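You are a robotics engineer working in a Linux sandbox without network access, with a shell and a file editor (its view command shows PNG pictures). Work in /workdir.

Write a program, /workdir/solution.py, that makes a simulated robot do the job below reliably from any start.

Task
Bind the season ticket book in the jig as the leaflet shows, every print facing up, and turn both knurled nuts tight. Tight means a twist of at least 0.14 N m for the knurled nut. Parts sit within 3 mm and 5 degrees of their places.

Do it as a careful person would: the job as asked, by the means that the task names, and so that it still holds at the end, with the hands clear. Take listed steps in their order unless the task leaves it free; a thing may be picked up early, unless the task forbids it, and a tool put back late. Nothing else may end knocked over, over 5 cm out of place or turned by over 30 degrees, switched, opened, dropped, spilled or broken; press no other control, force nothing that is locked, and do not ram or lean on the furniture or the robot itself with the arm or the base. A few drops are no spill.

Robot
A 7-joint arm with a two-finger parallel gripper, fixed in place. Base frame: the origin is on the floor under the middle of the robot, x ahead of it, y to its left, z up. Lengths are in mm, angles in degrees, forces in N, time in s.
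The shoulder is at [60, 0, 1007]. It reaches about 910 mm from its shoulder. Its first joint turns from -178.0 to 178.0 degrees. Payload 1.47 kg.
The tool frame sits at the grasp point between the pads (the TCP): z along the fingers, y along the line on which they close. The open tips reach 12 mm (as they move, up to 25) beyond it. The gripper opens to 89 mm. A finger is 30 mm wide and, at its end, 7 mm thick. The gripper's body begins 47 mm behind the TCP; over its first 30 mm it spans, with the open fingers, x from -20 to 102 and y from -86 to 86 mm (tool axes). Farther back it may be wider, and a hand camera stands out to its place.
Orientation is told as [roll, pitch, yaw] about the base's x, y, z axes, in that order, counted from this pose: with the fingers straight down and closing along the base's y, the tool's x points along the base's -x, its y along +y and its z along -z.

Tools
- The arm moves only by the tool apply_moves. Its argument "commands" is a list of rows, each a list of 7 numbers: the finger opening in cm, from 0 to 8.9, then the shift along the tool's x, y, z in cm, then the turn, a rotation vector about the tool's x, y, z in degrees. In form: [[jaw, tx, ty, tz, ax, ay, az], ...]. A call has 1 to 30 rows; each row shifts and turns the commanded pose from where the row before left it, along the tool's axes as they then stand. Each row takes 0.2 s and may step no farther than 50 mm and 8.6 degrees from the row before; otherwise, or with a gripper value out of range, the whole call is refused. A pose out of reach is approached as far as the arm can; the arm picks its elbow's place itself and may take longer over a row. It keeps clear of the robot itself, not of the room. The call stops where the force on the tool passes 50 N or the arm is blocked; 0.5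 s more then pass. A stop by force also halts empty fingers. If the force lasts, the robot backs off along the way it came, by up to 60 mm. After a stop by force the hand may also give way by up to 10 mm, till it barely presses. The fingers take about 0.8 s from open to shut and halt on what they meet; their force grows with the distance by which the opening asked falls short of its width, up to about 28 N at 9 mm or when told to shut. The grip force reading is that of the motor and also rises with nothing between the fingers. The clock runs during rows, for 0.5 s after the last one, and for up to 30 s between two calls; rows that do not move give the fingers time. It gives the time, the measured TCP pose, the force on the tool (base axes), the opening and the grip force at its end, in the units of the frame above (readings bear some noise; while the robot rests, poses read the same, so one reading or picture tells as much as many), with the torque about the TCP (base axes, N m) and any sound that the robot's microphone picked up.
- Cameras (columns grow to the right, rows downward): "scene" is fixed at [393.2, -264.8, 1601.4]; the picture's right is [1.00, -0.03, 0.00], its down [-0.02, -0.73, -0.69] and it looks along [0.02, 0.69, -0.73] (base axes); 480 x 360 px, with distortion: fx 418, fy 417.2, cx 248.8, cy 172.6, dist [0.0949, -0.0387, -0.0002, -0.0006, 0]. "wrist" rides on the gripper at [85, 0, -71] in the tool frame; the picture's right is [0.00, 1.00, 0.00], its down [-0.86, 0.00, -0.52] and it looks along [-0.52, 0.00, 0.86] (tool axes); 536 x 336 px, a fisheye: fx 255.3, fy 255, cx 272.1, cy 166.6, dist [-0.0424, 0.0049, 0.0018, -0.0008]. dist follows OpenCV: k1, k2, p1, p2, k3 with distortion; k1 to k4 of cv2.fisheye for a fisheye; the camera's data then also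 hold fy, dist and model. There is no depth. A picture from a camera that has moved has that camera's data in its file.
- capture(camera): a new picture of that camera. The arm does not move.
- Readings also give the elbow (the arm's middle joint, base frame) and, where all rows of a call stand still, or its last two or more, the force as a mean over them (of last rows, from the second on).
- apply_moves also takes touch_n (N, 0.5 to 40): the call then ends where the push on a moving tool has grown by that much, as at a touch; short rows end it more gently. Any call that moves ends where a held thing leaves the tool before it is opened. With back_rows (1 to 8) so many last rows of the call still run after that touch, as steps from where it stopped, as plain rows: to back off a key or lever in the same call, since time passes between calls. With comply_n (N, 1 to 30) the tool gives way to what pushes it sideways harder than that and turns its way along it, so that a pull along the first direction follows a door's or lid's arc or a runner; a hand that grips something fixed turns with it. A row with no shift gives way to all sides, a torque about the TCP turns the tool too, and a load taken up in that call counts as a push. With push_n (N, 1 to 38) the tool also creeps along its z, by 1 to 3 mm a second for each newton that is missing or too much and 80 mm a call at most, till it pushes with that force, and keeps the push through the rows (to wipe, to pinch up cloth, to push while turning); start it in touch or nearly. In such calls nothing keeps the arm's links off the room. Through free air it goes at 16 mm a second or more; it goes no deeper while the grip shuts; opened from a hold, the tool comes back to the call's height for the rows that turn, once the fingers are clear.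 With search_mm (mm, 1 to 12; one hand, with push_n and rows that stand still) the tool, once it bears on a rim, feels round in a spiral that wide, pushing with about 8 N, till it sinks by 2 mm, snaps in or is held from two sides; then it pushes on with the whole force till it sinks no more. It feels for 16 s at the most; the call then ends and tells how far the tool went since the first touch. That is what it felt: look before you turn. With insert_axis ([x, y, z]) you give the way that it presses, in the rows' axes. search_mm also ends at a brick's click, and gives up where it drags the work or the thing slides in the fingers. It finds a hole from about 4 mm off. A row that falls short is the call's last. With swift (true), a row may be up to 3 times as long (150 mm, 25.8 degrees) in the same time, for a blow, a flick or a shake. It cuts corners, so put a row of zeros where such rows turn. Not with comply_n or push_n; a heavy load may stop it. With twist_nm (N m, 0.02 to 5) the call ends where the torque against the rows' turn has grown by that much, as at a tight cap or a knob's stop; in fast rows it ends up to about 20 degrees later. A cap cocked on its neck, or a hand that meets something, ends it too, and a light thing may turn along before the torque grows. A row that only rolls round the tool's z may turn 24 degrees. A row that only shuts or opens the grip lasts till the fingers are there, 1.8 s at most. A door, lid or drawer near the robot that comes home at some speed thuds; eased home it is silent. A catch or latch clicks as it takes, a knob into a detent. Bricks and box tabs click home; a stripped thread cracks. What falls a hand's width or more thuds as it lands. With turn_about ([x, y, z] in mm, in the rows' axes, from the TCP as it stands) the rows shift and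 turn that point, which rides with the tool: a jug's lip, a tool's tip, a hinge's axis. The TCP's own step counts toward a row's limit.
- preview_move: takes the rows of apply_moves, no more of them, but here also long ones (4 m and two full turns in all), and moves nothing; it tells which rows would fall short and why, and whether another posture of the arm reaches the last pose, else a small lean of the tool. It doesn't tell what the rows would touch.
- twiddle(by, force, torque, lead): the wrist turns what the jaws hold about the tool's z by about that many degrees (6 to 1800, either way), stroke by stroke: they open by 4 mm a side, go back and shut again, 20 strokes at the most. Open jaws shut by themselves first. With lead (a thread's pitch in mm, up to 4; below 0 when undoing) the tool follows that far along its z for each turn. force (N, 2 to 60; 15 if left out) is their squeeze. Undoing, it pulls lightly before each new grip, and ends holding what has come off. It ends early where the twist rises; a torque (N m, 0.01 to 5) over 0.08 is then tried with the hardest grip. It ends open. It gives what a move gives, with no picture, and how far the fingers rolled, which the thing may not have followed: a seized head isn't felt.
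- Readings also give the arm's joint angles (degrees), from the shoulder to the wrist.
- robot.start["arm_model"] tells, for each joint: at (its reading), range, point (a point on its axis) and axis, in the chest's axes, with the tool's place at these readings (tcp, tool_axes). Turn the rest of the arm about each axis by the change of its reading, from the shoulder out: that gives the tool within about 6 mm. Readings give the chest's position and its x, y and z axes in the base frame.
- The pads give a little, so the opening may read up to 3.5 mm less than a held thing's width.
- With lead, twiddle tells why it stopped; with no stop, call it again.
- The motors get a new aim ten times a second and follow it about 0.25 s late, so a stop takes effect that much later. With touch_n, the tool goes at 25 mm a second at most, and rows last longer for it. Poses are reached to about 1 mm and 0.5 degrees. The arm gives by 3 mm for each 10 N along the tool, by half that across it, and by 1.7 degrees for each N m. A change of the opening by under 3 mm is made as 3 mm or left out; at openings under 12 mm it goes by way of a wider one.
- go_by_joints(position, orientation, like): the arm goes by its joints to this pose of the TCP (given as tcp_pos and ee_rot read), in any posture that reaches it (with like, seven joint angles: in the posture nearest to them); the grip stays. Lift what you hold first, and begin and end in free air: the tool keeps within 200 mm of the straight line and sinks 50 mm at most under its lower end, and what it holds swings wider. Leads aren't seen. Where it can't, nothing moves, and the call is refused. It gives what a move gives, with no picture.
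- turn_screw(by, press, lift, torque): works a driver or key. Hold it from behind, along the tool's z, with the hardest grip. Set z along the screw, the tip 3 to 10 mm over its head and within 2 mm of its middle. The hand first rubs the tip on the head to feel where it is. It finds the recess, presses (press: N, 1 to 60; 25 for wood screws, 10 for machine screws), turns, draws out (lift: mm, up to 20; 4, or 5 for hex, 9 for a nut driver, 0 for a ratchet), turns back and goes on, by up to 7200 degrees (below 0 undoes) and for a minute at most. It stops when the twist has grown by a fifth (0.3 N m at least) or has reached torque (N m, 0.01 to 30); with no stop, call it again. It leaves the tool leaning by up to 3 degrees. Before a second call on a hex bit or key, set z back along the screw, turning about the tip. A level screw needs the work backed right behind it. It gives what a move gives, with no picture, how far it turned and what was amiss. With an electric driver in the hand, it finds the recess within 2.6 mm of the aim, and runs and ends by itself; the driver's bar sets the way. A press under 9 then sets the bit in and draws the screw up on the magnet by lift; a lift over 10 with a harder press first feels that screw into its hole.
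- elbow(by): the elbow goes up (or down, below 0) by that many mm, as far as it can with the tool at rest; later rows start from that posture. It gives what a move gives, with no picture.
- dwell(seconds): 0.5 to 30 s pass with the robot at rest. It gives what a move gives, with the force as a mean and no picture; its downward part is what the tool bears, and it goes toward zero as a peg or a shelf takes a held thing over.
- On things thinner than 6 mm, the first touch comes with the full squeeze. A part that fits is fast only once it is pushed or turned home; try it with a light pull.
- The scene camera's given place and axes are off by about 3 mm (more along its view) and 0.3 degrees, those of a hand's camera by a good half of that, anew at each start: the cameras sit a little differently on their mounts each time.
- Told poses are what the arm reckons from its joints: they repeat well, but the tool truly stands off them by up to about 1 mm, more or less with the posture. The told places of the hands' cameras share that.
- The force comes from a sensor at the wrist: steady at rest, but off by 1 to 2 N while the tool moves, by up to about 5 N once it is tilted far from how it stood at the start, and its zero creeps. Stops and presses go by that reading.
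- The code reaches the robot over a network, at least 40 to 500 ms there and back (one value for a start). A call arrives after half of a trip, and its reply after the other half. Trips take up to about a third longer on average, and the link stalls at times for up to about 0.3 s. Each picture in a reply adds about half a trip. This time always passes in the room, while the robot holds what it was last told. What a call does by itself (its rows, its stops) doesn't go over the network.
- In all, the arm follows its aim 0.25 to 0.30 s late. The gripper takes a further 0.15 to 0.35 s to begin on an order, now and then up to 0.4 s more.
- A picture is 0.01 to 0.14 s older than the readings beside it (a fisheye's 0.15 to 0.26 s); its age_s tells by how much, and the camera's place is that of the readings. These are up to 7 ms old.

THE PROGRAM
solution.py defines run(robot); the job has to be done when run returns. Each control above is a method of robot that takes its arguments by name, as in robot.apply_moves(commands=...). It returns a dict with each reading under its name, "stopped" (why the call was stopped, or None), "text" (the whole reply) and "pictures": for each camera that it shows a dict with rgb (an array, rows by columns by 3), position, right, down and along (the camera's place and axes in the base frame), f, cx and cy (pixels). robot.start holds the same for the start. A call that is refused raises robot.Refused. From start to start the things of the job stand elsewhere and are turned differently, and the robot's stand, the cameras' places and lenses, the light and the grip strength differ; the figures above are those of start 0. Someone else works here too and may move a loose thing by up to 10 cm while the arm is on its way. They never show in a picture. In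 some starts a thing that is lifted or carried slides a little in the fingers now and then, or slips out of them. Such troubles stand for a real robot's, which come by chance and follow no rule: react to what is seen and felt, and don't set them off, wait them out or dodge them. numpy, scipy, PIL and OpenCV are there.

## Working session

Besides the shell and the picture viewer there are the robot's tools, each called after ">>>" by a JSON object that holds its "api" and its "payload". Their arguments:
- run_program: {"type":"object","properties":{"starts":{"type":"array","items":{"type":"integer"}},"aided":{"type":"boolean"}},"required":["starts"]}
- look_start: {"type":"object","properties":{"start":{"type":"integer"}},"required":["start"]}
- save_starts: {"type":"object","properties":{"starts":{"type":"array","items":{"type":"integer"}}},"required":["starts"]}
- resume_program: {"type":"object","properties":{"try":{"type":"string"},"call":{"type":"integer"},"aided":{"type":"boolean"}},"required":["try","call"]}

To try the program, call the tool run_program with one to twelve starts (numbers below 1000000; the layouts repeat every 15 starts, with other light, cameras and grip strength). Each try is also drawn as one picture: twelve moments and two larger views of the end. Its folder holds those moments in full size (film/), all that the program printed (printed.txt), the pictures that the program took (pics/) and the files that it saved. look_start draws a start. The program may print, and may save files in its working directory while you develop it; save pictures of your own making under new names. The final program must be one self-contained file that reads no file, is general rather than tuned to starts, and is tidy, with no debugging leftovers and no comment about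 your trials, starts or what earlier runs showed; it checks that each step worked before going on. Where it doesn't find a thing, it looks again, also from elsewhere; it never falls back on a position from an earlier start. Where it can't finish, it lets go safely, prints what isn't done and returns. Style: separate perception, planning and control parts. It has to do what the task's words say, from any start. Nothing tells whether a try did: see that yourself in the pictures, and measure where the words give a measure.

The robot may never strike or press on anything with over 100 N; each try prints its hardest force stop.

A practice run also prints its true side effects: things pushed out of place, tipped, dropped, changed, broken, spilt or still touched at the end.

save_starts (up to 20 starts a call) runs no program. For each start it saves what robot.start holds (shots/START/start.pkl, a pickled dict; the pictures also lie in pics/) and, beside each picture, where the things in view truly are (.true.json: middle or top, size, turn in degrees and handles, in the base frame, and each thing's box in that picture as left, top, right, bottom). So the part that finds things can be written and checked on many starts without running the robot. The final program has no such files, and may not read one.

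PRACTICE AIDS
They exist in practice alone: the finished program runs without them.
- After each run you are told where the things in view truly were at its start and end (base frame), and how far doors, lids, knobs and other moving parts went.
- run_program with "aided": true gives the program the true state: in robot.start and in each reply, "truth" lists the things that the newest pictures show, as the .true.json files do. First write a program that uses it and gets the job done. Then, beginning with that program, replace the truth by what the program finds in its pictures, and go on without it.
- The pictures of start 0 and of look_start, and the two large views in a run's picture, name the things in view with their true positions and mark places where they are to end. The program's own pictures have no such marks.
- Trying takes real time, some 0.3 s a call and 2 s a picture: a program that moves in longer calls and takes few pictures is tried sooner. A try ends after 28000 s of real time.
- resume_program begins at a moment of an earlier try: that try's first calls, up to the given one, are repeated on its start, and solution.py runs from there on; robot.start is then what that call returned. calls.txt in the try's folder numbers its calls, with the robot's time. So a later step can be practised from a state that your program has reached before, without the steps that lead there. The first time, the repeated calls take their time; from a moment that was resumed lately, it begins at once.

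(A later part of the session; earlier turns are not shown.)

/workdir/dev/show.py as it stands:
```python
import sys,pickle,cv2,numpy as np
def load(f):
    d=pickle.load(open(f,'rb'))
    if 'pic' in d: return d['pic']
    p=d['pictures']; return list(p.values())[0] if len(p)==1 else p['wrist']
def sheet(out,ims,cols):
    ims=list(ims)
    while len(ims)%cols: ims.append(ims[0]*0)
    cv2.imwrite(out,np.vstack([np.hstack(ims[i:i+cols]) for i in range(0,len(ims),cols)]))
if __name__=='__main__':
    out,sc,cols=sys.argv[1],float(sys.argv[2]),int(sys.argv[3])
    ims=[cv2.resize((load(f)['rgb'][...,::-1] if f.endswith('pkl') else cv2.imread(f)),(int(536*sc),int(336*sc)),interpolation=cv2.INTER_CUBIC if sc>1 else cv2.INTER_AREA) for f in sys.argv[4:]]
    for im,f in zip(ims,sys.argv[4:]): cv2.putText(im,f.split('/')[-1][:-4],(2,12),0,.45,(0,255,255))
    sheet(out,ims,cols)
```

>>> {"api": "run_program", "payload": {"starts": [0,1,2,3,4,5,6,7,8,9,10,11], "aided": true}}

```text
start 0: the program ran to its end; ended at 10 s after 8 calls; force stops 0; side effects: none; picture: runs/021_start0/film.png
truly, at the start (base frame, mm): back cover middle [284.0, 500.0, 776.0], turned 13.0 degrees; green ticket pad middle [532.0, 367.0, 758.0], turned -42.0 degrees; orange ticket pad middle [-9.0, 687.0, 758.0], turned -45.0 degrees; blue ticket pad middle [717.0, 319.0, 758.0], turned -42.0 degrees; black divider middle [599.0, 186.0, 756.0], turned -42.0 degrees; pink ticket pad middle [115.0, 810.0, 758.0], turned -45.0 degrees; yellow ticket pad middle [474.0, 302.0, 758.0], turned -42.0 degrees; purple ticket pad middle [111.0, 567.0, 758.0], turned -45.0 degrees; white divider middle [51.0, 746.0, 756.0], turned -45.0 degrees; front cover middle [659.0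, 254.0, 756.0], turned -42.0 degrees; binding strap middle [235.0, 689.0, 756.0], turned -45.0 degrees; knurled nut middle [355.0, 349.0, 745.0], turned 116.0 degrees; knurled nut middle [394.0, 397.0, 745.0], turned -77.0 degrees; ribbed board middle [113.0, 688.0, 747.0], turned -45.0 degrees
truly, at the end (base frame, mm): back cover middle [284.0, 500.0, 776.0], turned 13.0 degrees; green ticket pad middle [532.0, 367.0, 758.0], turned -42.0 degrees; orange ticket pad middle [-9.0, 687.0, 758.0], turned -45.0 degrees; blue ticket pad middle [717.0, 319.0, 758.0], turned -42.0 degrees; black divider middle [599.0, 186.0, 756.0], turned -42.0 degrees; pink ticket pad middle [115.0, 810.0, 758.0], turned -45.0 degrees; yellow ticket pad middle [474.0, 302.0, 758.0], turned -42.0 degrees; purple ticket pad middle [111.0, 567.0, 758.0], turned -45.0 degrees; white divider middle [51.0, 746.0, 756.0], turned -45.0 degrees; front cover middle [659.0, 254.0, 756.0], turned -42.0 degrees; binding strap middle [235.0, 689.0, 756.0], turned -45.0 degrees; knurled nut middle [355.0, 349.0, 745.0], turned 116.0 degrees; knurled nut middle [394.0, 397.0, 745.0], turned -77.0 degrees; ribbed board middle [113.0, 688.0, 747.0], turned -45.0 degrees
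 p [ 561.5  226.6 1045.4] err [ 0.48  0.44 -0.19  0.07 -0.3  -0.12] F [ 0.8 -1.  -1.4] M [0.17 0.01 0.09] w 88.8 0.1 J [ 31.8  -6.3  -7.2 122.5  -1.3  34.    0.7]  time_s: 4.4
 p [ 364.5  458.1 1045.4] err [ 0.26 -0.26 -0.31 -0.18 -0.1   0.14] F [-0.8 -1.1 -0.1] M [ 0.15 -0.11 -0.01] w 88.8 0.1 J [ 46.5  -6.5   9.6 122.7   1.6  33.7  -0.9]  time_s: 6.9
 p [  75.5  549.8 1045.5] err [ 0.27 -0.23 -0.42  0.02 -0.2  -0.03] F [-1.  -1.1  0.3] M [ 0.13 -0.13 -0.08] w 88.8 0.1 J [ 61.2  -7.1  26.3 122.5   5.7  34.1  -4.1]  time_s: 9.5

start 1: the program ran to its end; ended at 12 s after 8 calls; force stops 0; side effects: none; picture: runs/021_start1/film.png
truly, at the start (base frame, mm): back cover middle [228.0, 526.0, 785.0], turned -36.0 degrees; green ticket pad middle [530.0, 242.0, 758.0], turned -46.0 degrees; orange ticket pad middle [39.0, 555.0, 758.0], turned -36.0 degrees; blue ticket pad middle [710.0, 179.0, 758.0], turned -46.0 degrees; black divider middle [582.0, 56.0, 756.0], turned -46.0 degrees; pink ticket pad middle [141.0, 696.0, 758.0], turned -36.0 degrees; yellow ticket pad middle [467.0, 181.0, 758.0], turned -46.0 degrees; purple ticket pad middle [178.0, 455.0, 758.0], turned -36.0 degrees; white divider middle [88.0, 622.0, 756.0], turned -36.0 degrees; front cover middle [647.0, 119.0, 756.0], turned -46.0 degrees; binding strap middle [279.0, 597.0, 756.0], turned -36.0 degrees; knurled nut middle [336.0, 297.0, 745.0], turned 147.0 degrees; knurled nut middle [313.0, 333.0, 745.0], turned -130.0 degrees; ribbed board middle [589.0, 180.0, 747.0], turned -46.0 degrees
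truly, at the end (base frame, mm): back cover middle [228.0, 526.0, 785.0], turned -36.0 degrees; green ticket pad middle [530.0, 242.0, 758.0], turned -46.0 degrees; orange ticket pad middle [39.0, 555.0, 758.0], turned -36.0 degrees; blue ticket pad middle [710.0, 179.0, 758.0], turned -46.0 degrees; black divider middle [582.0, 56.0, 756.0], turned -46.0 degrees; pink ticket pad middle [141.0, 696.0, 758.0], turned -36.0 degrees; yellow ticket pad middle [467.0, 181.0, 758.0], turned -46.0 degrees; purple ticket pad middle [178.0, 455.0, 758.0], turned -36.0 degrees; white divider middle [88.0, 622.0, 756.0], turned -36.0 degrees; front cover middle [647.0, 119.0, 756.0], turned -46.0 degrees; binding strap middle [279.0, 597.0, 756.0], turned -36.0 degrees; knurled nut middle [336.0, 297.0, 745.0], turned 147.0 degrees; knurled nut middle [313.0, 333.0, 745.0], turned -130.0 degrees; ribbed board middle [159.0, 576.0, 747.0], turned -36.0 degrees; ticket book leaflet middle [386.0, 731.0, 873.0], turned -43.0 degrees
 p [ 593.1  134.4 1045.1] err [-0.14  0.5  -0.2  -0.05 -0.1   0.26] F [ 0.3  0.1 -0.2] M [-0.01  0.03  0.01] w 88.9 0.0 J [ 14.3  -6.4  -0.1 122.7  -0.1  33.8   0.2]  time_s: 5.7
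 p [ 440.5  397.  1044.7] err [-0.24 -0.13  0.21 -0.    0.1   0.  ] F [ 0.3 -0.1 -0.2] M [0.03 0.02 0.03] w 88.9 0.1 J [ 29.9  -6.7  15.8 123.    3.4  33.4  -2.4]  time_s: 8.5
 p [ 172.2  538.  1045.4] err [-0.17 -0.17 -0.56 -0.05  0.2  -0.08] F [ 0.2 -0.2 -0.1] M [0.03 0.02 0.02] w 88.9 0.1 J [ 45.7  -7.7  31.5 122.9   7.4  33.6  -5.3]  time_s: 11.5

start 2: the program ran to its end; ended at 12 s after 8 calls; force stops 0; side effects: none; picture: runs/021_start2/film.png
truly, at the start (base frame, mm): back cover middle [533.0, 446.0, 782.0], turned 93.0 degrees; green ticket pad middle [493.0, -219.0, 758.0], turned -84.0 degrees; orange ticket pad middle [453.0, 382.0, 758.0], turned -88.0 degrees; blue ticket pad middle [596.0, -380.0, 758.0], turned -84.0 degrees; black divider middle [419.0, -397.0, 756.0], turned -84.0 degrees; pink ticket pad middle [627.0, 389.0, 758.0], turned -88.0 degrees; yellow ticket pad middle [406.0, -228.0, 758.0], turned -84.0 degrees; purple ticket pad middle [459.0, 212.0, 758.0], turned -88.0 degrees; white divider middle [536.0, 386.0, 762.0], turned -88.0 degrees; front cover middle [509.0, -389.0, 756.0], turned -84.0 degrees; binding strap middle [633.0, 219.0, 756.0], turned -88.0 degrees; knurled nut middle [720.0, 18.0, 745.0], turned 125.0 degrees; knurled nut middle [355.0, 162.0, 745.0], turned 4.0 degrees; ribbed board middle [543.0, 301.0, 747.0], turned -88.0 degrees; ticket book leaflet middle [798.0, 259.0, 873.0], turned -89.0 degrees
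truly, at the end (base frame, mm): back cover middle [533.0, 446.0, 782.0], turned 93.0 degrees; green ticket pad middle [493.0, -219.0, 758.0], turned -84.0 degrees; orange ticket pad middle [453.0, 382.0, 758.0], turned -88.0 degrees; blue ticket pad middle [596.0, -380.0, 758.0], turned -84.0 degrees; black divider middle [419.0, -397.0, 756.0], turned -84.0 degrees; pink ticket pad middle [627.0, 389.0, 758.0], turned -88.0 degrees; yellow ticket pad middle [406.0, -228.0, 758.0], turned -84.0 degrees; purple ticket pad middle [459.0, 212.0, 758.0], turned -88.0 degrees; white divider middle [536.0, 386.0, 762.0], turned -88.0 degrees; front cover middle [509.0, -389.0, 756.0], turned -84.0 degrees; binding strap middle [633.0, 219.0, 756.0], turned -88.0 degrees; knurled nut middle [720.0, 18.0, 745.0], turned 125.0 degrees; knurled nut middle [355.0, 162.0, 745.0], turned 4.0 degrees; ribbed board middle [543.0, 301.0, 747.0], turned -88.0 degrees; ticket book leaflet middle [798.0, 259.0, 873.0], turned -89.0 degrees
 p [ 499.7 -330.4 1045.2] err [ 0.1  -0.23 -0.17 -0.08 -0.1   0.13] F [ 0.1 -0.2  0. ] M [ 0.08 -0.01  0.03] w 88.7 0.0 J [-35.   -6.4  -1.9 122.8  -0.5  33.7   0.5]  time_s: 5.5
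 p [ 608.1  -47.3 1044.7] err [-0.03 -0.13  0.33 -0.28 -0.    0.13] F [ 0.1 -0.1 -0.1] M [ 0.03 -0.02  0.04] w 88.7 0.1 J [-17.6  -6.5  12.4 122.8   1.9  33.5  -1.1]  time_s: 8.3
 p [ 549.5  250.4 1044.8] err [-0.25 -0.36  0.09 -0.08  0.2  -0.04] F [ 0.4 -0.3 -0.2] M [0.04 0.02 0.07] w 88.7 0.0 J [  0.   -7.2  26.3 123.    5.8  33.3  -4.1]  time_s: 11.4

start 3: the program ran to its end; ended at 12 s after 8 calls; force stops 0; side effects: none; picture: runs/021_start3/film.png
truly, at the start (base frame, mm): back cover middle [468.0, 432.0, 770.0], turned -42.0 degrees; green ticket pad middle [508.0, 186.0, 758.0], turned -42.0 degrees; orange ticket pad middle [12.0, 600.0, 758.0], turned -46.0 degrees; blue ticket pad middle [693.0, 136.0, 758.0], turned -42.0 degrees; black divider middle [574.0, 5.0, 756.0], turned -42.0 degrees; pink ticket pad middle [137.0, 720.0, 758.0], turned -46.0 degrees; yellow ticket pad middle [450.0, 122.0, 758.0], turned -42.0 degrees; purple ticket pad middle [130.0, 477.0, 758.0], turned -46.0 degrees; white divider middle [72.0, 658.0, 756.0], turned -46.0 degrees; front cover middle [634.0, 72.0, 756.0], turned -42.0 degrees; binding strap middle [255.0, 598.0, 756.0], turned -46.0 degrees; knurled nut middle [390.0, 285.0, 745.0], turned -97.0 degrees; knurled nut middle [335.0, 269.0, 745.0], turned -37.0 degrees; ribbed board middle [133.0, 599.0, 747.0], turned -46.0 degrees
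truly, at the end (base frame, mm): back cover middle [468.0, 432.0, 770.0], turned -42.0 degrees; green ticket pad middle [508.0, 186.0, 758.0], turned -42.0 degrees; orange ticket pad middle [12.0, 600.0, 758.0], turned -46.0 degrees; blue ticket pad middle [693.0, 136.0, 758.0], turned -42.0 degrees; black divider middle [574.0, 5.0, 756.0], turned -42.0 degrees; pink ticket pad middle [137.0, 720.0, 758.0], turned -46.0 degrees; yellow ticket pad middle [450.0, 122.0, 758.0], turned -42.0 degrees; purple ticket pad middle [130.0, 477.0, 758.0], turned -46.0 degrees; white divider middle [72.0, 658.0, 756.0], turned -46.0 degrees; front cover middle [634.0, 72.0, 756.0], turned -42.0 degrees; binding strap middle [255.0, 598.0, 756.0], turned -46.0 degrees; knurled nut middle [390.0, 285.0, 745.0], turned -97.0 degrees; knurled nut middle [335.0, 269.0, 745.0], turned -37.0 degrees; ribbed board middle [133.0, 599.0, 747.0], turned -46.0 degrees; ticket book leaflet middle [395.0, 705.0, 873.0], turned -44.0 degrees
 p [ 601.4   94.3 1045.2] err [-0.29 -0.38 -0.4  -0.07  0.1  -0.05] F [ 0.7  0.8 -0.1] M [-0.1   0.06 -0.12] w 88.7 0.0 J [ 13.2  -6.5  -3.2 123.   -0.9  33.4   0.7]  time_s: 4.9
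 p [ 469.5  367.3 1045.1] err [ 0.13 -0.47 -0.04 -0.02  0.1   0.04] F [ 1.3  0.5 -0.2] M [-0.07  0.14 -0.01] w 88.7 0.1 J [ 28.8  -6.6  12.7 122.9   2.6  33.5  -1.8]  time_s: 8.0
 p [ 212.9  528.2 1045.4] err [ 0.1  -0.14 -0.4  -0.22 -0.    0.04] F [ 1.1  0.3 -0.4] M [-0.03  0.14  0.05] w 88.7 0.1 J [ 44.3  -7.3  28.7 122.7   6.1  33.8  -4.1]  time_s: 11.3

start 4: the program ran to its end; ended at 15 s after 8 calls; force stops 0; side effects: none; picture: runs/021_start4/film.png
truly, at the start (base frame, mm): back cover middle [210.0, 616.0, 785.0], turned -61.0 degrees; green ticket pad middle [535.0, 324.0, 758.0], turned -45.0 degrees; orange ticket pad middle [51.0, 722.0, 758.0], turned -61.0 degrees; blue ticket pad middle [717.0, 266.0, 758.0], turned -45.0 degrees; black divider middle [593.0, 140.0, 756.0], turned -45.0 degrees; pink ticket pad middle [203.0, 807.0, 758.0], turned -61.0 degrees; yellow ticket pad middle [474.0, 262.0, 758.0], turned -45.0 degrees; purple ticket pad middle [134.0, 573.0, 758.0], turned -61.0 degrees; white divider middle [124.0, 762.0, 756.0], turned -61.0 degrees; front cover middle [656.0, 204.0, 756.0], turned -45.0 degrees; binding strap middle [286.0, 658.0, 756.0], turned -61.0 degrees; knurled nut middle [333.0, 515.0, 745.0], turned 107.0 degrees; knurled nut middle [292.0, 467.0, 745.0], turned 155.0 degrees; ribbed board middle [596.0, 264.0, 747.0], turned -45.0 degrees
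truly, at the end (base frame, mm): back cover middle [210.0, 616.0, 785.0], turned -61.0 degrees; green ticket pad middle [535.0, 324.0, 758.0], turned -45.0 degrees; orange ticket pad middle [51.0, 722.0, 758.0], turned -61.0 degrees; blue ticket pad middle [717.0, 266.0, 758.0], turned -45.0 degrees; black divider middle [593.0, 140.0, 756.0], turned -45.0 degrees; pink ticket pad middle [203.0, 807.0, 758.0], turned -61.0 degrees; yellow ticket pad middle [474.0, 262.0, 758.0], turned -45.0 degrees; purple ticket pad middle [134.0, 573.0, 758.0], turned -61.0 degrees; white divider middle [124.0, 762.0, 756.0], turned -61.0 degrees; front cover middle [656.0, 204.0, 756.0], turned -45.0 degrees; binding strap middle [286.0, 658.0, 756.0], turned -61.0 degrees; knurled nut middle [333.0, 515.0, 745.0], turned 107.0 degrees; knurled nut middle [292.0, 467.0, 745.0], turned 155.0 degrees; ribbed board middle [168.0, 690.0, 747.0], turned -61.0 degrees
 p [ 576.3  188.4 1044.7] err [-0.5   0.3   0.06  0.01  0.1   0.15] F [ 0.4 -0.1 -0.1] M [0.03 0.05 0.02] w 88.8 0.0 J [ 21.3  -6.5  -1.2 123.1  -0.2  33.3   0.3]  time_s: 6.0
 p [ 397.9  433.9 1045.4] err [ 0.16 -0.12 -0.37 -0.24  0.1   0.07] F [ 0.7 -0.1 -0.1] M [0.02 0.08 0.04] w 88.8 0.1 J [ 36.6  -6.7  15.1 122.9   2.7  33.5  -1.7]  time_s: 9.5
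 p [ 116.5  547.1 1045.2] err [ 0.11 -0.25 -0.17  0.31 -0.1  -0.02] F [ 0.  -0.2 -0.4] M [0.06 0.   0.  ] w 88.8 0.1 J [ 52.1  -7.4  30.9 122.7   7.6  33.9  -5.5]  time_s: 13.6

start 5: the program ran to its end; ended at 13 s after 8 calls; force stops 0; side effects: none; picture: runs/021_start5/film.png
truly, at the start (base frame, mm): back cover middle [225.0, 527.0, 785.0], turned -74.0 degrees; green ticket pad middle [555.0, 272.0, 758.0], turned -45.0 degrees; orange ticket pad middle [48.0, 645.0, 758.0], turned -57.0 degrees; blue ticket pad middle [737.0, 214.0, 758.0], turned -45.0 degrees; black divider middle [611.0, 88.0, 756.0], turned -45.0 degrees; pink ticket pad middle [195.0, 738.0, 758.0], turned -57.0 degrees; yellow ticket pad middle [494.0, 211.0, 758.0], turned -45.0 degrees; purple ticket pad middle [140.0, 501.0, 758.0], turned -57.0 degrees; white divider middle [118.0, 690.0, 756.0], turned -57.0 degrees; front cover middle [675.0, 152.0, 756.0], turned -45.0 degrees; binding strap middle [286.0, 595.0, 756.0], turned -57.0 degrees; knurled nut middle [417.0, 178.0, 745.0], turned 68.0 degrees; knurled nut middle [486.0, 505.0, 745.0], turned -112.0 degrees
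truly, at the end (base frame, mm): back cover middle [225.0, 527.0, 785.0], turned -74.0 degrees; green ticket pad middle [555.0, 272.0, 758.0], turned -45.0 degrees; orange ticket pad middle [48.0, 645.0, 758.0], turned -57.0 degrees; blue ticket pad middle [737.0, 214.0, 758.0], turned -45.0 degrees; black divider middle [611.0, 88.0, 756.0], turned -45.0 degrees; pink ticket pad middle [195.0, 738.0, 758.0], turned -57.0 degrees; yellow ticket pad middle [494.0, 211.0, 758.0], turned -45.0 degrees; purple ticket pad middle [140.0, 501.0, 758.0], turned -57.0 degrees; white divider middle [118.0, 690.0, 756.0], turned -57.0 degrees; front cover middle [675.0, 152.0, 756.0], turned -45.0 degrees; binding strap middle [286.0, 595.0, 756.0], turned -57.0 degrees; knurled nut middle [417.0, 178.0, 745.0], turned 68.0 degrees; knurled nut middle [486.0, 505.0, 745.0], turned -112.0 degrees; ribbed board middle [167.0, 620.0, 747.0], turned -57.0 degrees; ticket book leaflet middle [421.0, 768.0, 873.0], turned -43.0 degrees
 p [ 591.   141.8 1044.9] err [-0.39  0.   -0.11  0.07 -0.2  -0.13] F [-0.8  0.7  0.3] M [-0.1  -0.08 -0.07] w 88.8 0.0 J [ 17.2  -6.3  -2.2 122.7  -0.2  33.9   0. ]  time_s: 5.5
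 p [ 435.1  402.2 1045.5] err [ 0.22 -0.43 -0.45 -0.03 -0.1   0.04] F [-1.   0.3  0.8] M [-0.08 -0.1  -0.08] w 88.8 0.0 J [ 32.6  -6.6  14.  122.7   2.9  33.8  -2. ]  time_s: 8.8
 p [ 164.6  539.8 1045.1] err [-0.09 -0.78 -0.17  0.12 -0.1  -0.04] F [-0.7 -0.2  1. ] M [-0.02 -0.07 -0.05] w 88.8 0.1 J [ 48.1  -7.4  29.9 122.7   7.   33.9  -5. ]  time_s: 12.5

start 6: the program ran to its end; ended at 13 s after 8 calls; force stops 0; side effects: none; picture: runs/021_start6/film.png
truly, at the start (base frame, mm): back cover middle [354.0, 434.0, 780.0], turned 51.0 degrees; green ticket pad middle [552.0, 279.0, 758.0], turned -50.0 degrees; orange ticket pad middle [35.0, 664.0, 758.0], turned -42.0 degrees; blue ticket pad middle [728.0, 206.0, 758.0], turned -50.0 degrees; black divider middle [593.0, 91.0, 756.0], turned -50.0 degrees; pink ticket pad middle [153.0, 792.0, 758.0], turned -42.0 degrees; yellow ticket pad middle [485.0, 223.0, 758.0], turned -50.0 degrees; purple ticket pad middle [161.0, 549.0, 758.0], turned -42.0 degrees; white divider middle [92.0, 725.0, 756.0], turned -42.0 degrees; front cover middle [662.0, 150.0, 756.0], turned -50.0 degrees; binding strap middle [278.0, 677.0, 756.0], turned -42.0 degrees; knurled nut middle [477.0, 509.0, 745.0], turned 167.0 degrees; knurled nut middle [376.0, 349.0, 745.0], turned 50.0 degrees; ribbed board middle [607.0, 215.0, 747.0], turned -50.0 degrees
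truly, at the end (base frame, mm): back cover middle [354.0, 434.0, 780.0], turned 51.0 degrees; green ticket pad middle [552.0, 279.0, 758.0], turned -50.0 degrees; orange ticket pad middle [35.0, 664.0, 758.0], turned -42.0 degrees; blue ticket pad middle [728.0, 206.0, 758.0], turned -50.0 degrees; black divider middle [593.0, 91.0, 756.0], turned -50.0 degrees; pink ticket pad middle [153.0, 792.0, 758.0], turned -42.0 degrees; yellow ticket pad middle [485.0, 223.0, 758.0], turned -50.0 degrees; purple ticket pad middle [161.0, 549.0, 758.0], turned -42.0 degrees; white divider middle [92.0, 725.0, 756.0], turned -42.0 degrees; front cover middle [662.0, 150.0, 756.0], turned -50.0 degrees; binding strap middle [278.0, 677.0, 756.0], turned -42.0 degrees; knurled nut middle [477.0, 509.0, 745.0], turned 167.0 degrees; knurled nut middle [376.0, 349.0, 745.0], turned 50.0 degrees; ribbed board middle [157.0, 671.0, 747.0], turned -42.0 degrees; ticket book leaflet middle [380.0, 812.0, 873.0], turned -42.0 degrees
 p [ 594.3  127.8 1044.7] err [-0.69 -0.18 -0.05 -0.02  0.    0.03] F [ 0.1 -0.9 -0.4] M [ 0.12 -0.03  0.06] w 88.8 0.0 J [ 11.2  -6.5   2.2 122.9   0.4  33.6  -0.3]  time_s: 5.5
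 p [ 445.4  391.7 1045.2] err [-0.32 -0.3  -0.42 -0.27 -0.    0.12] F [ 0.8 -0.1 -1.1] M [0.1  0.05 0.03] w 88.8 0.0 J [ 26.9  -6.9  18.  123.    3.4  33.5  -2.1]  time_s: 8.5
 p [ 179.5  536.7 1045.3] err [ 0.01 -0.13 -0.34 -0.12  0.1   0.03] F [ 0.8  0.4 -0.9] M [0.04 0.09 0.05] w 88.8 0.1 J [ 42.9  -7.8  33.4 122.9   7.6  33.7  -5.3]  time_s: 12.0

start 7: the program ran to its end; ended at 12 s after 8 calls; force stops 0; side effects: none; picture: runs/021_start7/film.png
truly, at the start (base frame, mm): back cover middle [356.0, 306.0, 770.0], turned -63.0 degrees; green ticket pad middle [503.0, 193.0, 758.0], turned -49.0 degrees; orange ticket pad middle [52.0, 592.0, 758.0], turned -50.0 degrees; blue ticket pad middle [680.0, 123.0, 758.0], turned -49.0 degrees; black divider middle [547.0, 6.0, 756.0], turned -49.0 degrees; pink ticket pad middle [186.0, 703.0, 758.0], turned -50.0 degrees; yellow ticket pad middle [437.0, 136.0, 758.0], turned -49.0 degrees; purple ticket pad middle [161.0, 461.0, 758.0], turned -50.0 degrees; white divider middle [116.0, 645.0, 756.0], turned -50.0 degrees; front cover middle [615.0, 66.0, 756.0], turned -49.0 degrees; binding strap middle [295.0, 573.0, 756.0], turned -50.0 degrees; knurled nut middle [94.0, 417.0, 745.0], turned 19.0 degrees; knurled nut middle [443.0, 504.0, 745.0], turned 66.0 degrees; ribbed board middle [559.0, 130.0, 747.0], turned -49.0 degrees; box leaflet middle [715.0, 397.0, 873.0], turned 135.0 degrees
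truly, at the end (base frame, mm): back cover middle [356.0, 306.0, 770.0], turned -63.0 degrees; green ticket pad middle [503.0, 193.0, 758.0], turned -49.0 degrees; orange ticket pad middle [52.0, 592.0, 758.0], turned -50.0 degrees; blue ticket pad middle [680.0, 123.0, 758.0], turned -49.0 degrees; black divider middle [547.0, 6.0, 756.0], turned -49.0 degrees; pink ticket pad middle [186.0, 703.0, 758.0], turned -50.0 degrees; yellow ticket pad middle [437.0, 136.0, 758.0], turned -49.0 degrees; purple ticket pad middle [161.0, 461.0, 758.0], turned -50.0 degrees; white divider middle [116.0, 645.0, 756.0], turned -50.0 degrees; front cover middle [615.0, 66.0, 756.0], turned -49.0 degrees; binding strap middle [295.0, 573.0, 756.0], turned -50.0 degrees; knurled nut middle [94.0, 417.0, 745.0], turned 19.0 degrees; knurled nut middle [443.0, 504.0, 745.0], turned 66.0 degrees; ribbed board middle [173.0, 582.0, 747.0], turned -50.0 degrees; ticket book leaflet middle [360.0, 763.0, 873.0], turned -47.0 degrees
 p [ 585.6  162.1 1045.2] err [ 0.12 -0.27 -0.16  0.14 -0.1   0.1 ] F [-0.7 -0.3 -0.4] M [ 0.06 -0.12  0.01] w 88.7 0.1 J [ 20.   -6.4  -2.8 122.7  -0.3  33.7   0.3]  time_s: 5.7
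 p [ 420.   415.8 1045.3] err [ 0.14 -0.01 -0.26 -0.06 -0.1   0.27] F [-0.7  0.   0. ] M [-0.01 -0.1  -0.04] w 88.7 0.1 J [ 35.2  -6.5  13.5 122.7   2.8  33.8  -1.7]  time_s: 8.6
 p [ 144.7  543.2 1045.4] err [-0.   -0.24 -0.46 -0.21 -0.    0.18] F [-1.   0.5  0.4] M [-0.1  -0.12 -0.07] w 88.7 0.0 J [ 50.5  -7.4  29.7 122.8   6.4  33.8  -4.2]  time_s: 11.7

start 8: the program ran to its end; ended at 14 s after 8 calls; force stops 0; side effects: none; picture: runs/021_start8/film.png
truly, at the start (base frame, mm): back cover middle [230.0, 616.0, 785.0], turned -49.0 degrees; green ticket pad middle [549.0, 334.0, 758.0], turned -60.0 degrees; orange ticket pad middle [52.0, 686.0, 758.0], turned -49.0 degrees; blue ticket pad middle [710.0, 231.0, 758.0], turned -60.0 degrees; black divider middle [557.0, 141.0, 756.0], turned -60.0 degrees; pink ticket pad middle [183.0, 801.0, 758.0], turned -49.0 degrees; yellow ticket pad middle [474.0, 290.0, 758.0], turned -60.0 degrees; purple ticket pad middle [165.0, 559.0, 758.0], turned -49.0 degrees; white divider middle [115.0, 742.0, 756.0], turned -49.0 degrees; front cover middle [635.0, 187.0, 756.0], turned -60.0 degrees; binding strap middle [295.0, 674.0, 756.0], turned -49.0 degrees; knurled nut middle [343.0, 441.0, 745.0], turned 178.0 degrees; knurled nut middle [527.0, 542.0, 745.0], turned -162.0 degrees; ribbed board middle [592.0, 260.0, 747.0], turned -60.0 degrees
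truly, at the end (base frame, mm): back cover middle [230.0, 616.0, 785.0], turned -49.0 degrees; green ticket pad middle [549.0, 334.0, 758.0], turned -60.0 degrees; orange ticket pad middle [52.0, 686.0, 758.0], turned -49.0 degrees; blue ticket pad middle [710.0, 231.0, 758.0], turned -60.0 degrees; pink ticket pad middle [183.0, 801.0, 758.0], turned -49.0 degrees; yellow ticket pad middle [474.0, 290.0, 758.0], turned -60.0 degrees; purple ticket pad middle [165.0, 559.0, 758.0], turned -49.0 degrees; white divider middle [115.0, 742.0, 756.0], turned -49.0 degrees; front cover middle [635.0, 187.0, 756.0], turned -60.0 degrees; binding strap middle [295.0, 674.0, 756.0], turned -49.0 degrees; knurled nut middle [343.0, 441.0, 745.0], turned 178.0 degrees; knurled nut middle [527.0, 542.0, 745.0], turned -162.0 degrees; ribbed board middle [174.0, 680.0, 747.0], turned -49.0 degrees
 p [ 564.9  217.5 1045.3] err [-0.06 -0.24 -0.38  0.01 -0.3  -0.19] F [0.2 0.1 0.4] M [-0.03  0.05 -0.01] w 88.9 0.1 J [ 27.7  -6.3  -4.3 122.5  -1.   34.    0.6]  time_s: 5.6
 p [ 372.7  452.4 1045.1] err [ 0.01 -0.64 -0.11  0.16  0.    0.24] F [ 0.3 -0.4  0. ] M [0.05 0.03 0.03] w 88.9 0.0 J [ 38.   -6.7  16.8 122.8   3.7  33.7  -2.4]  time_s: 9.1
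 p [  85.7  549.3 1044.9] err [-0.14 -0.39  0.04 -0.04  0.1   0.07] F [0. 0. 0.] M [0. 0. 0.] w 88.9 0.0 J [ 53.4  -7.6  32.8 122.8   7.5  33.6  -5.2]  time_s: 13.1

start 9: the program ran to its end; ended at 12 s after 8 calls; force stops 0; side effects: none; picture: runs/021_start9/film.png
truly, at the start (base frame, mm): back cover middle [213.0, 580.0, 785.0], turned -41.0 degrees; green ticket pad middle [543.0, 283.0, 758.0], turned -41.0 degrees; orange ticket pad middle [28.0, 626.0, 758.0], turned -41.0 degrees; blue ticket pad middle [728.0, 235.0, 758.0], turned -41.0 degrees; black divider middle [611.0, 102.0, 756.0], turned -41.0 degrees; pink ticket pad middle [142.0, 757.0, 758.0], turned -41.0 degrees; yellow ticket pad middle [486.0, 217.0, 758.0], turned -41.0 degrees; purple ticket pad middle [156.0, 515.0, 758.0], turned -41.0 degrees; white divider middle [82.0, 689.0, 756.0], turned -41.0 degrees; front cover middle [671.0, 170.0, 756.0], turned -41.0 degrees; binding strap middle [270.0, 646.0, 756.0], turned -41.0 degrees; knurled nut middle [422.0, 345.0, 745.0], turned -30.0 degrees; knurled nut middle [253.0, 410.0, 745.0], turned -69.0 degrees; ribbed board middle [607.0, 226.0, 747.0], turned -41.0 degrees; box leaflet middle [715.0, 468.0, 873.0], turned 135.0 degrees
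truly, at the end (base frame, mm): back cover middle [213.0, 580.0, 785.0], turned -41.0 degrees; green ticket pad middle [543.0, 283.0, 758.0], turned -41.0 degrees; orange ticket pad middle [28.0, 626.0, 758.0], turned -41.0 degrees; blue ticket pad middle [728.0, 235.0, 758.0], turned -41.0 degrees; black divider middle [611.0, 102.0, 756.0], turned -41.0 degrees; pink ticket pad middle [142.0, 757.0, 758.0], turned -41.0 degrees; yellow ticket pad middle [486.0, 217.0, 758.0], turned -41.0 degrees; purple ticket pad middle [156.0, 515.0, 758.0], turned -41.0 degrees; white divider middle [82.0, 689.0, 756.0], turned -41.0 degrees; front cover middle [671.0, 170.0, 756.0], turned -41.0 degrees; binding strap middle [270.0, 646.0, 756.0], turned -41.0 degrees; knurled nut middle [422.0, 345.0, 745.0], turned -30.0 degrees; knurled nut middle [253.0, 410.0, 745.0], turned -69.0 degrees; ribbed board middle [149.0, 636.0, 747.0], turned -41.0 degrees; ticket book leaflet middle [373.0, 764.0, 873.0], turned -45.0 degrees
 p [ 579.1  182.4 1045.4] err [ 0.38  0.04 -0.24  0.07  0.    0.06] F [-0.8 -0.5  0.1] M [ 0.06 -0.11  0.  ] w 88.8 0.1 J [ 24.6  -6.4  -5.1 122.8  -0.9  33.5   0.7]  time_s: 5.5
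 p [ 403.4  429.7 1045.1] err [ 0.1  -0.04 -0.06 -0.13 -0.1  -0.12] F [-0.6 -0.4  0.2] M [ 0.04 -0.08 -0.02] w 88.8 0.1 J [ 34.5  -6.6  16.4 122.7   3.1  33.8  -2.2]  time_s: 8.5
 p [ 123.2  546.1 1045. ] err [-0.22 -0.32 -0.13 -0.08 -0.1  -0.2 ] F [-0.7 -0.2  0. ] M [ 0.02 -0.1  -0.05] w 88.8 0.0 J [ 50.1  -7.5  32.3 122.7   7.1  34.   -5.1]  time_s: 11.8

start 10: the program ran to its end; ended at 10 s after 8 calls; force stops 0; side effects: none; picture: runs/021_start10/film.png
truly, at the start (base frame, mm): back cover middle [397.0, 300.0, 770.0], turned -42.0 degrees; green ticket pad middle [622.0, 215.0, 758.0], turned -36.0 degrees; orange ticket pad middle [112.0, 599.0, 758.0], turned -35.0 degrees; blue ticket pad middle [810.0, 184.0, 758.0], turned -36.0 degrees; black divider middle [705.0, 41.0, 756.0], turned -36.0 degrees; pink ticket pad middle [212.0, 741.0, 758.0], turned -35.0 degrees; yellow ticket pad middle [570.0, 145.0, 758.0], turned -36.0 degrees; purple ticket pad middle [251.0, 501.0, 758.0], turned -35.0 degrees; white divider middle [160.0, 667.0, 756.0], turned -35.0 degrees; front cover middle [758.0, 114.0, 756.0], turned -36.0 degrees; binding strap middle [351.0, 643.0, 756.0], turned -35.0 degrees; knurled nut middle [619.0, 412.0, 745.0], turned 165.0 degrees; knurled nut middle [363.0, 436.0, 745.0], turned -18.0 degrees; ribbed board middle [232.0, 621.0, 747.0], turned -35.0 degrees; ticket book leaflet middle [502.0, 753.0, 873.0], turned -44.0 degrees
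truly, at the end (base frame, mm): back cover middle [397.0, 300.0, 770.0], turned -42.0 degrees; green ticket pad middle [622.0, 215.0, 758.0], turned -36.0 degrees; orange ticket pad middle [112.0, 599.0, 758.0], turned -35.0 degrees; blue ticket pad middle [810.0, 184.0, 758.0], turned -36.0 degrees; black divider middle [705.0, 41.0, 756.0], turned -36.0 degrees; pink ticket pad middle [212.0, 741.0, 758.0], turned -35.0 degrees; yellow ticket pad middle [570.0, 145.0, 758.0], turned -36.0 degrees; purple ticket pad middle [251.0, 501.0, 758.0], turned -35.0 degrees; white divider middle [160.0, 667.0, 756.0], turned -35.0 degrees; front cover middle [758.0, 114.0, 756.0], turned -36.0 degrees; binding strap middle [351.0, 643.0, 756.0], turned -35.0 degrees; knurled nut middle [619.0, 412.0, 745.0], turned 165.0 degrees; knurled nut middle [363.0, 436.0, 745.0], turned -18.0 degrees; ribbed board middle [232.0, 621.0, 747.0], turned -35.0 degrees; ticket book leaflet middle [502.0, 753.0, 873.0], turned -44.0 degrees
 p [ 606.4   55.  1045.2] err [-0.63 -0.   -0.59  0.18 -0.1   0.04] F [-0.4 -0.6  0.1] M [ 0.08 -0.05  0.04] w 88.8 0.0 J [ 13.2  -6.5  -7.3 122.9  -1.1  33.7   0.7]  time_s: 5.0
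 p [ 494.7  337.1 1045.3] err [ 0.23 -0.43 -0.21  0.13 -0.   -0.05] F [-0.3 -0.5  0.6] M [ 0.04 -0.01  0.02] w 88.8 0.0 J [ 28.5  -6.4   9.  122.8   2.   33.6  -1.5]  time_s: 7.5
 p [ 250.   516.  1044.9] err [-0.16 -0.36  0.02  0.18  0.2   0.04] F [ 0.1 -0.3  1. ] M [-0.03  0.03  0.01] w 88.8 0.0 J [ 44.   -7.2  25.  123.    5.9  33.4  -4.2]  time_s: 10.2

start 11: the program ran to its end; ended at 11 s after 8 calls; force stops 0; side effects: none; picture: runs/021_start11/film.png
truly, at the start (base frame, mm): back cover middle [217.0, 558.0, 785.0], turned -45.0 degrees; green ticket pad middle [505.0, 243.0, 758.0], turned -59.0 degrees; orange ticket pad middle [36.0, 618.0, 758.0], turned -45.0 degrees; blue ticket pad middle [667.0, 141.0, 758.0], turned -59.0 degrees; black divider middle [514.0, 51.0, 756.0], turned -59.0 degrees; pink ticket pad middle [159.0, 740.0, 758.0], turned -45.0 degrees; yellow ticket pad middle [430.0, 199.0, 758.0], turned -59.0 degrees; purple ticket pad middle [155.0, 497.0, 758.0], turned -45.0 degrees; white divider middle [95.0, 677.0, 756.0], turned -45.0 degrees; front cover middle [592.0, 97.0, 756.0], turned -59.0 degrees; binding strap middle [279.0, 619.0, 756.0], turned -45.0 degrees; knurled nut middle [-9.0, 558.0, 745.0], turned 20.0 degrees; knurled nut middle [344.0, 337.0, 745.0], turned -82.0 degrees; ribbed board middle [548.0, 170.0, 747.0], turned -59.0 degrees; white slide middle [823.0, -88.0, 771.0], turned -45.0 degrees
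truly, at the end (base frame, mm): back cover middle [217.0, 558.0, 785.0], turned -45.0 degrees; green ticket pad middle [505.0, 243.0, 758.0], turned -59.0 degrees; orange ticket pad middle [36.0, 618.0, 758.0], turned -45.0 degrees; blue ticket pad middle [667.0, 141.0, 758.0], turned -59.0 degrees; black divider middle [514.0, 51.0, 756.0], turned -59.0 degrees; pink ticket pad middle [159.0, 740.0, 758.0], turned -45.0 degrees; purple ticket pad middle [155.0, 497.0, 758.0], turned -45.0 degrees; white divider middle [95.0, 677.0, 756.0], turned -45.0 degrees; front cover middle [592.0, 97.0, 756.0], turned -59.0 degrees; binding strap middle [279.0, 619.0, 756.0], turned -45.0 degrees; knurled nut middle [-9.0, 558.0, 745.0], turned 20.0 degrees; knurled nut middle [344.0, 337.0, 745.0], turned -82.0 degrees; ribbed board middle [157.0, 619.0, 747.0], turned -45.0 degrees; ticket book leaflet middle [341.0, 787.0, 873.0], turned -47.0 degrees
 p [ 579.7  179.2 1044.9] err [-0.29  0.58 -0.05  0.01 -0.1   0.16] F [-0.6 -0.1  0.4] M [ 0.01 -0.07  0.04] w 88.9 0.0 J [ 21.2  -6.4  -2.1 122.8  -0.3  33.7   0.3]  time_s: 5.5
 p [ 404.8  428.3 1045. ] err [-0.14 -0.76 -0.08 -0.09  0.3   0.16] F [-0.6  0.   0.3] M [-0.01 -0.07 -0.01] w 88.9 0.0 J [ 36.5  -6.7  14.3 123.1   2.9  33.1  -1.7]  time_s: 8.2
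 p [ 125.2  546.  1044.9] err [-0.16 -1.01  0.03  0.06 -0.1   0.07] F [-0.3 -0.5  0.2] M [ 0.06 -0.04 -0.01] w 88.9 0.0 J [ 51.9  -7.4  30.3 122.8   7.   33.8  -4.8]  time_s: 11.1
```

```bash
cd /workdir; python3 dev/show.py v/a.png 0.9 4 $(for s in 0 1 2 3 4 5 6 7 8 9 10 11; do echo runs/021_start$s/s1.pkl; done) runs/021_start0/s0.pkl runs/021_start0/s2.pkl runs/021_start11/s0.pkl runs/021_start11/s2.pkl
```

```text
(no output)
```

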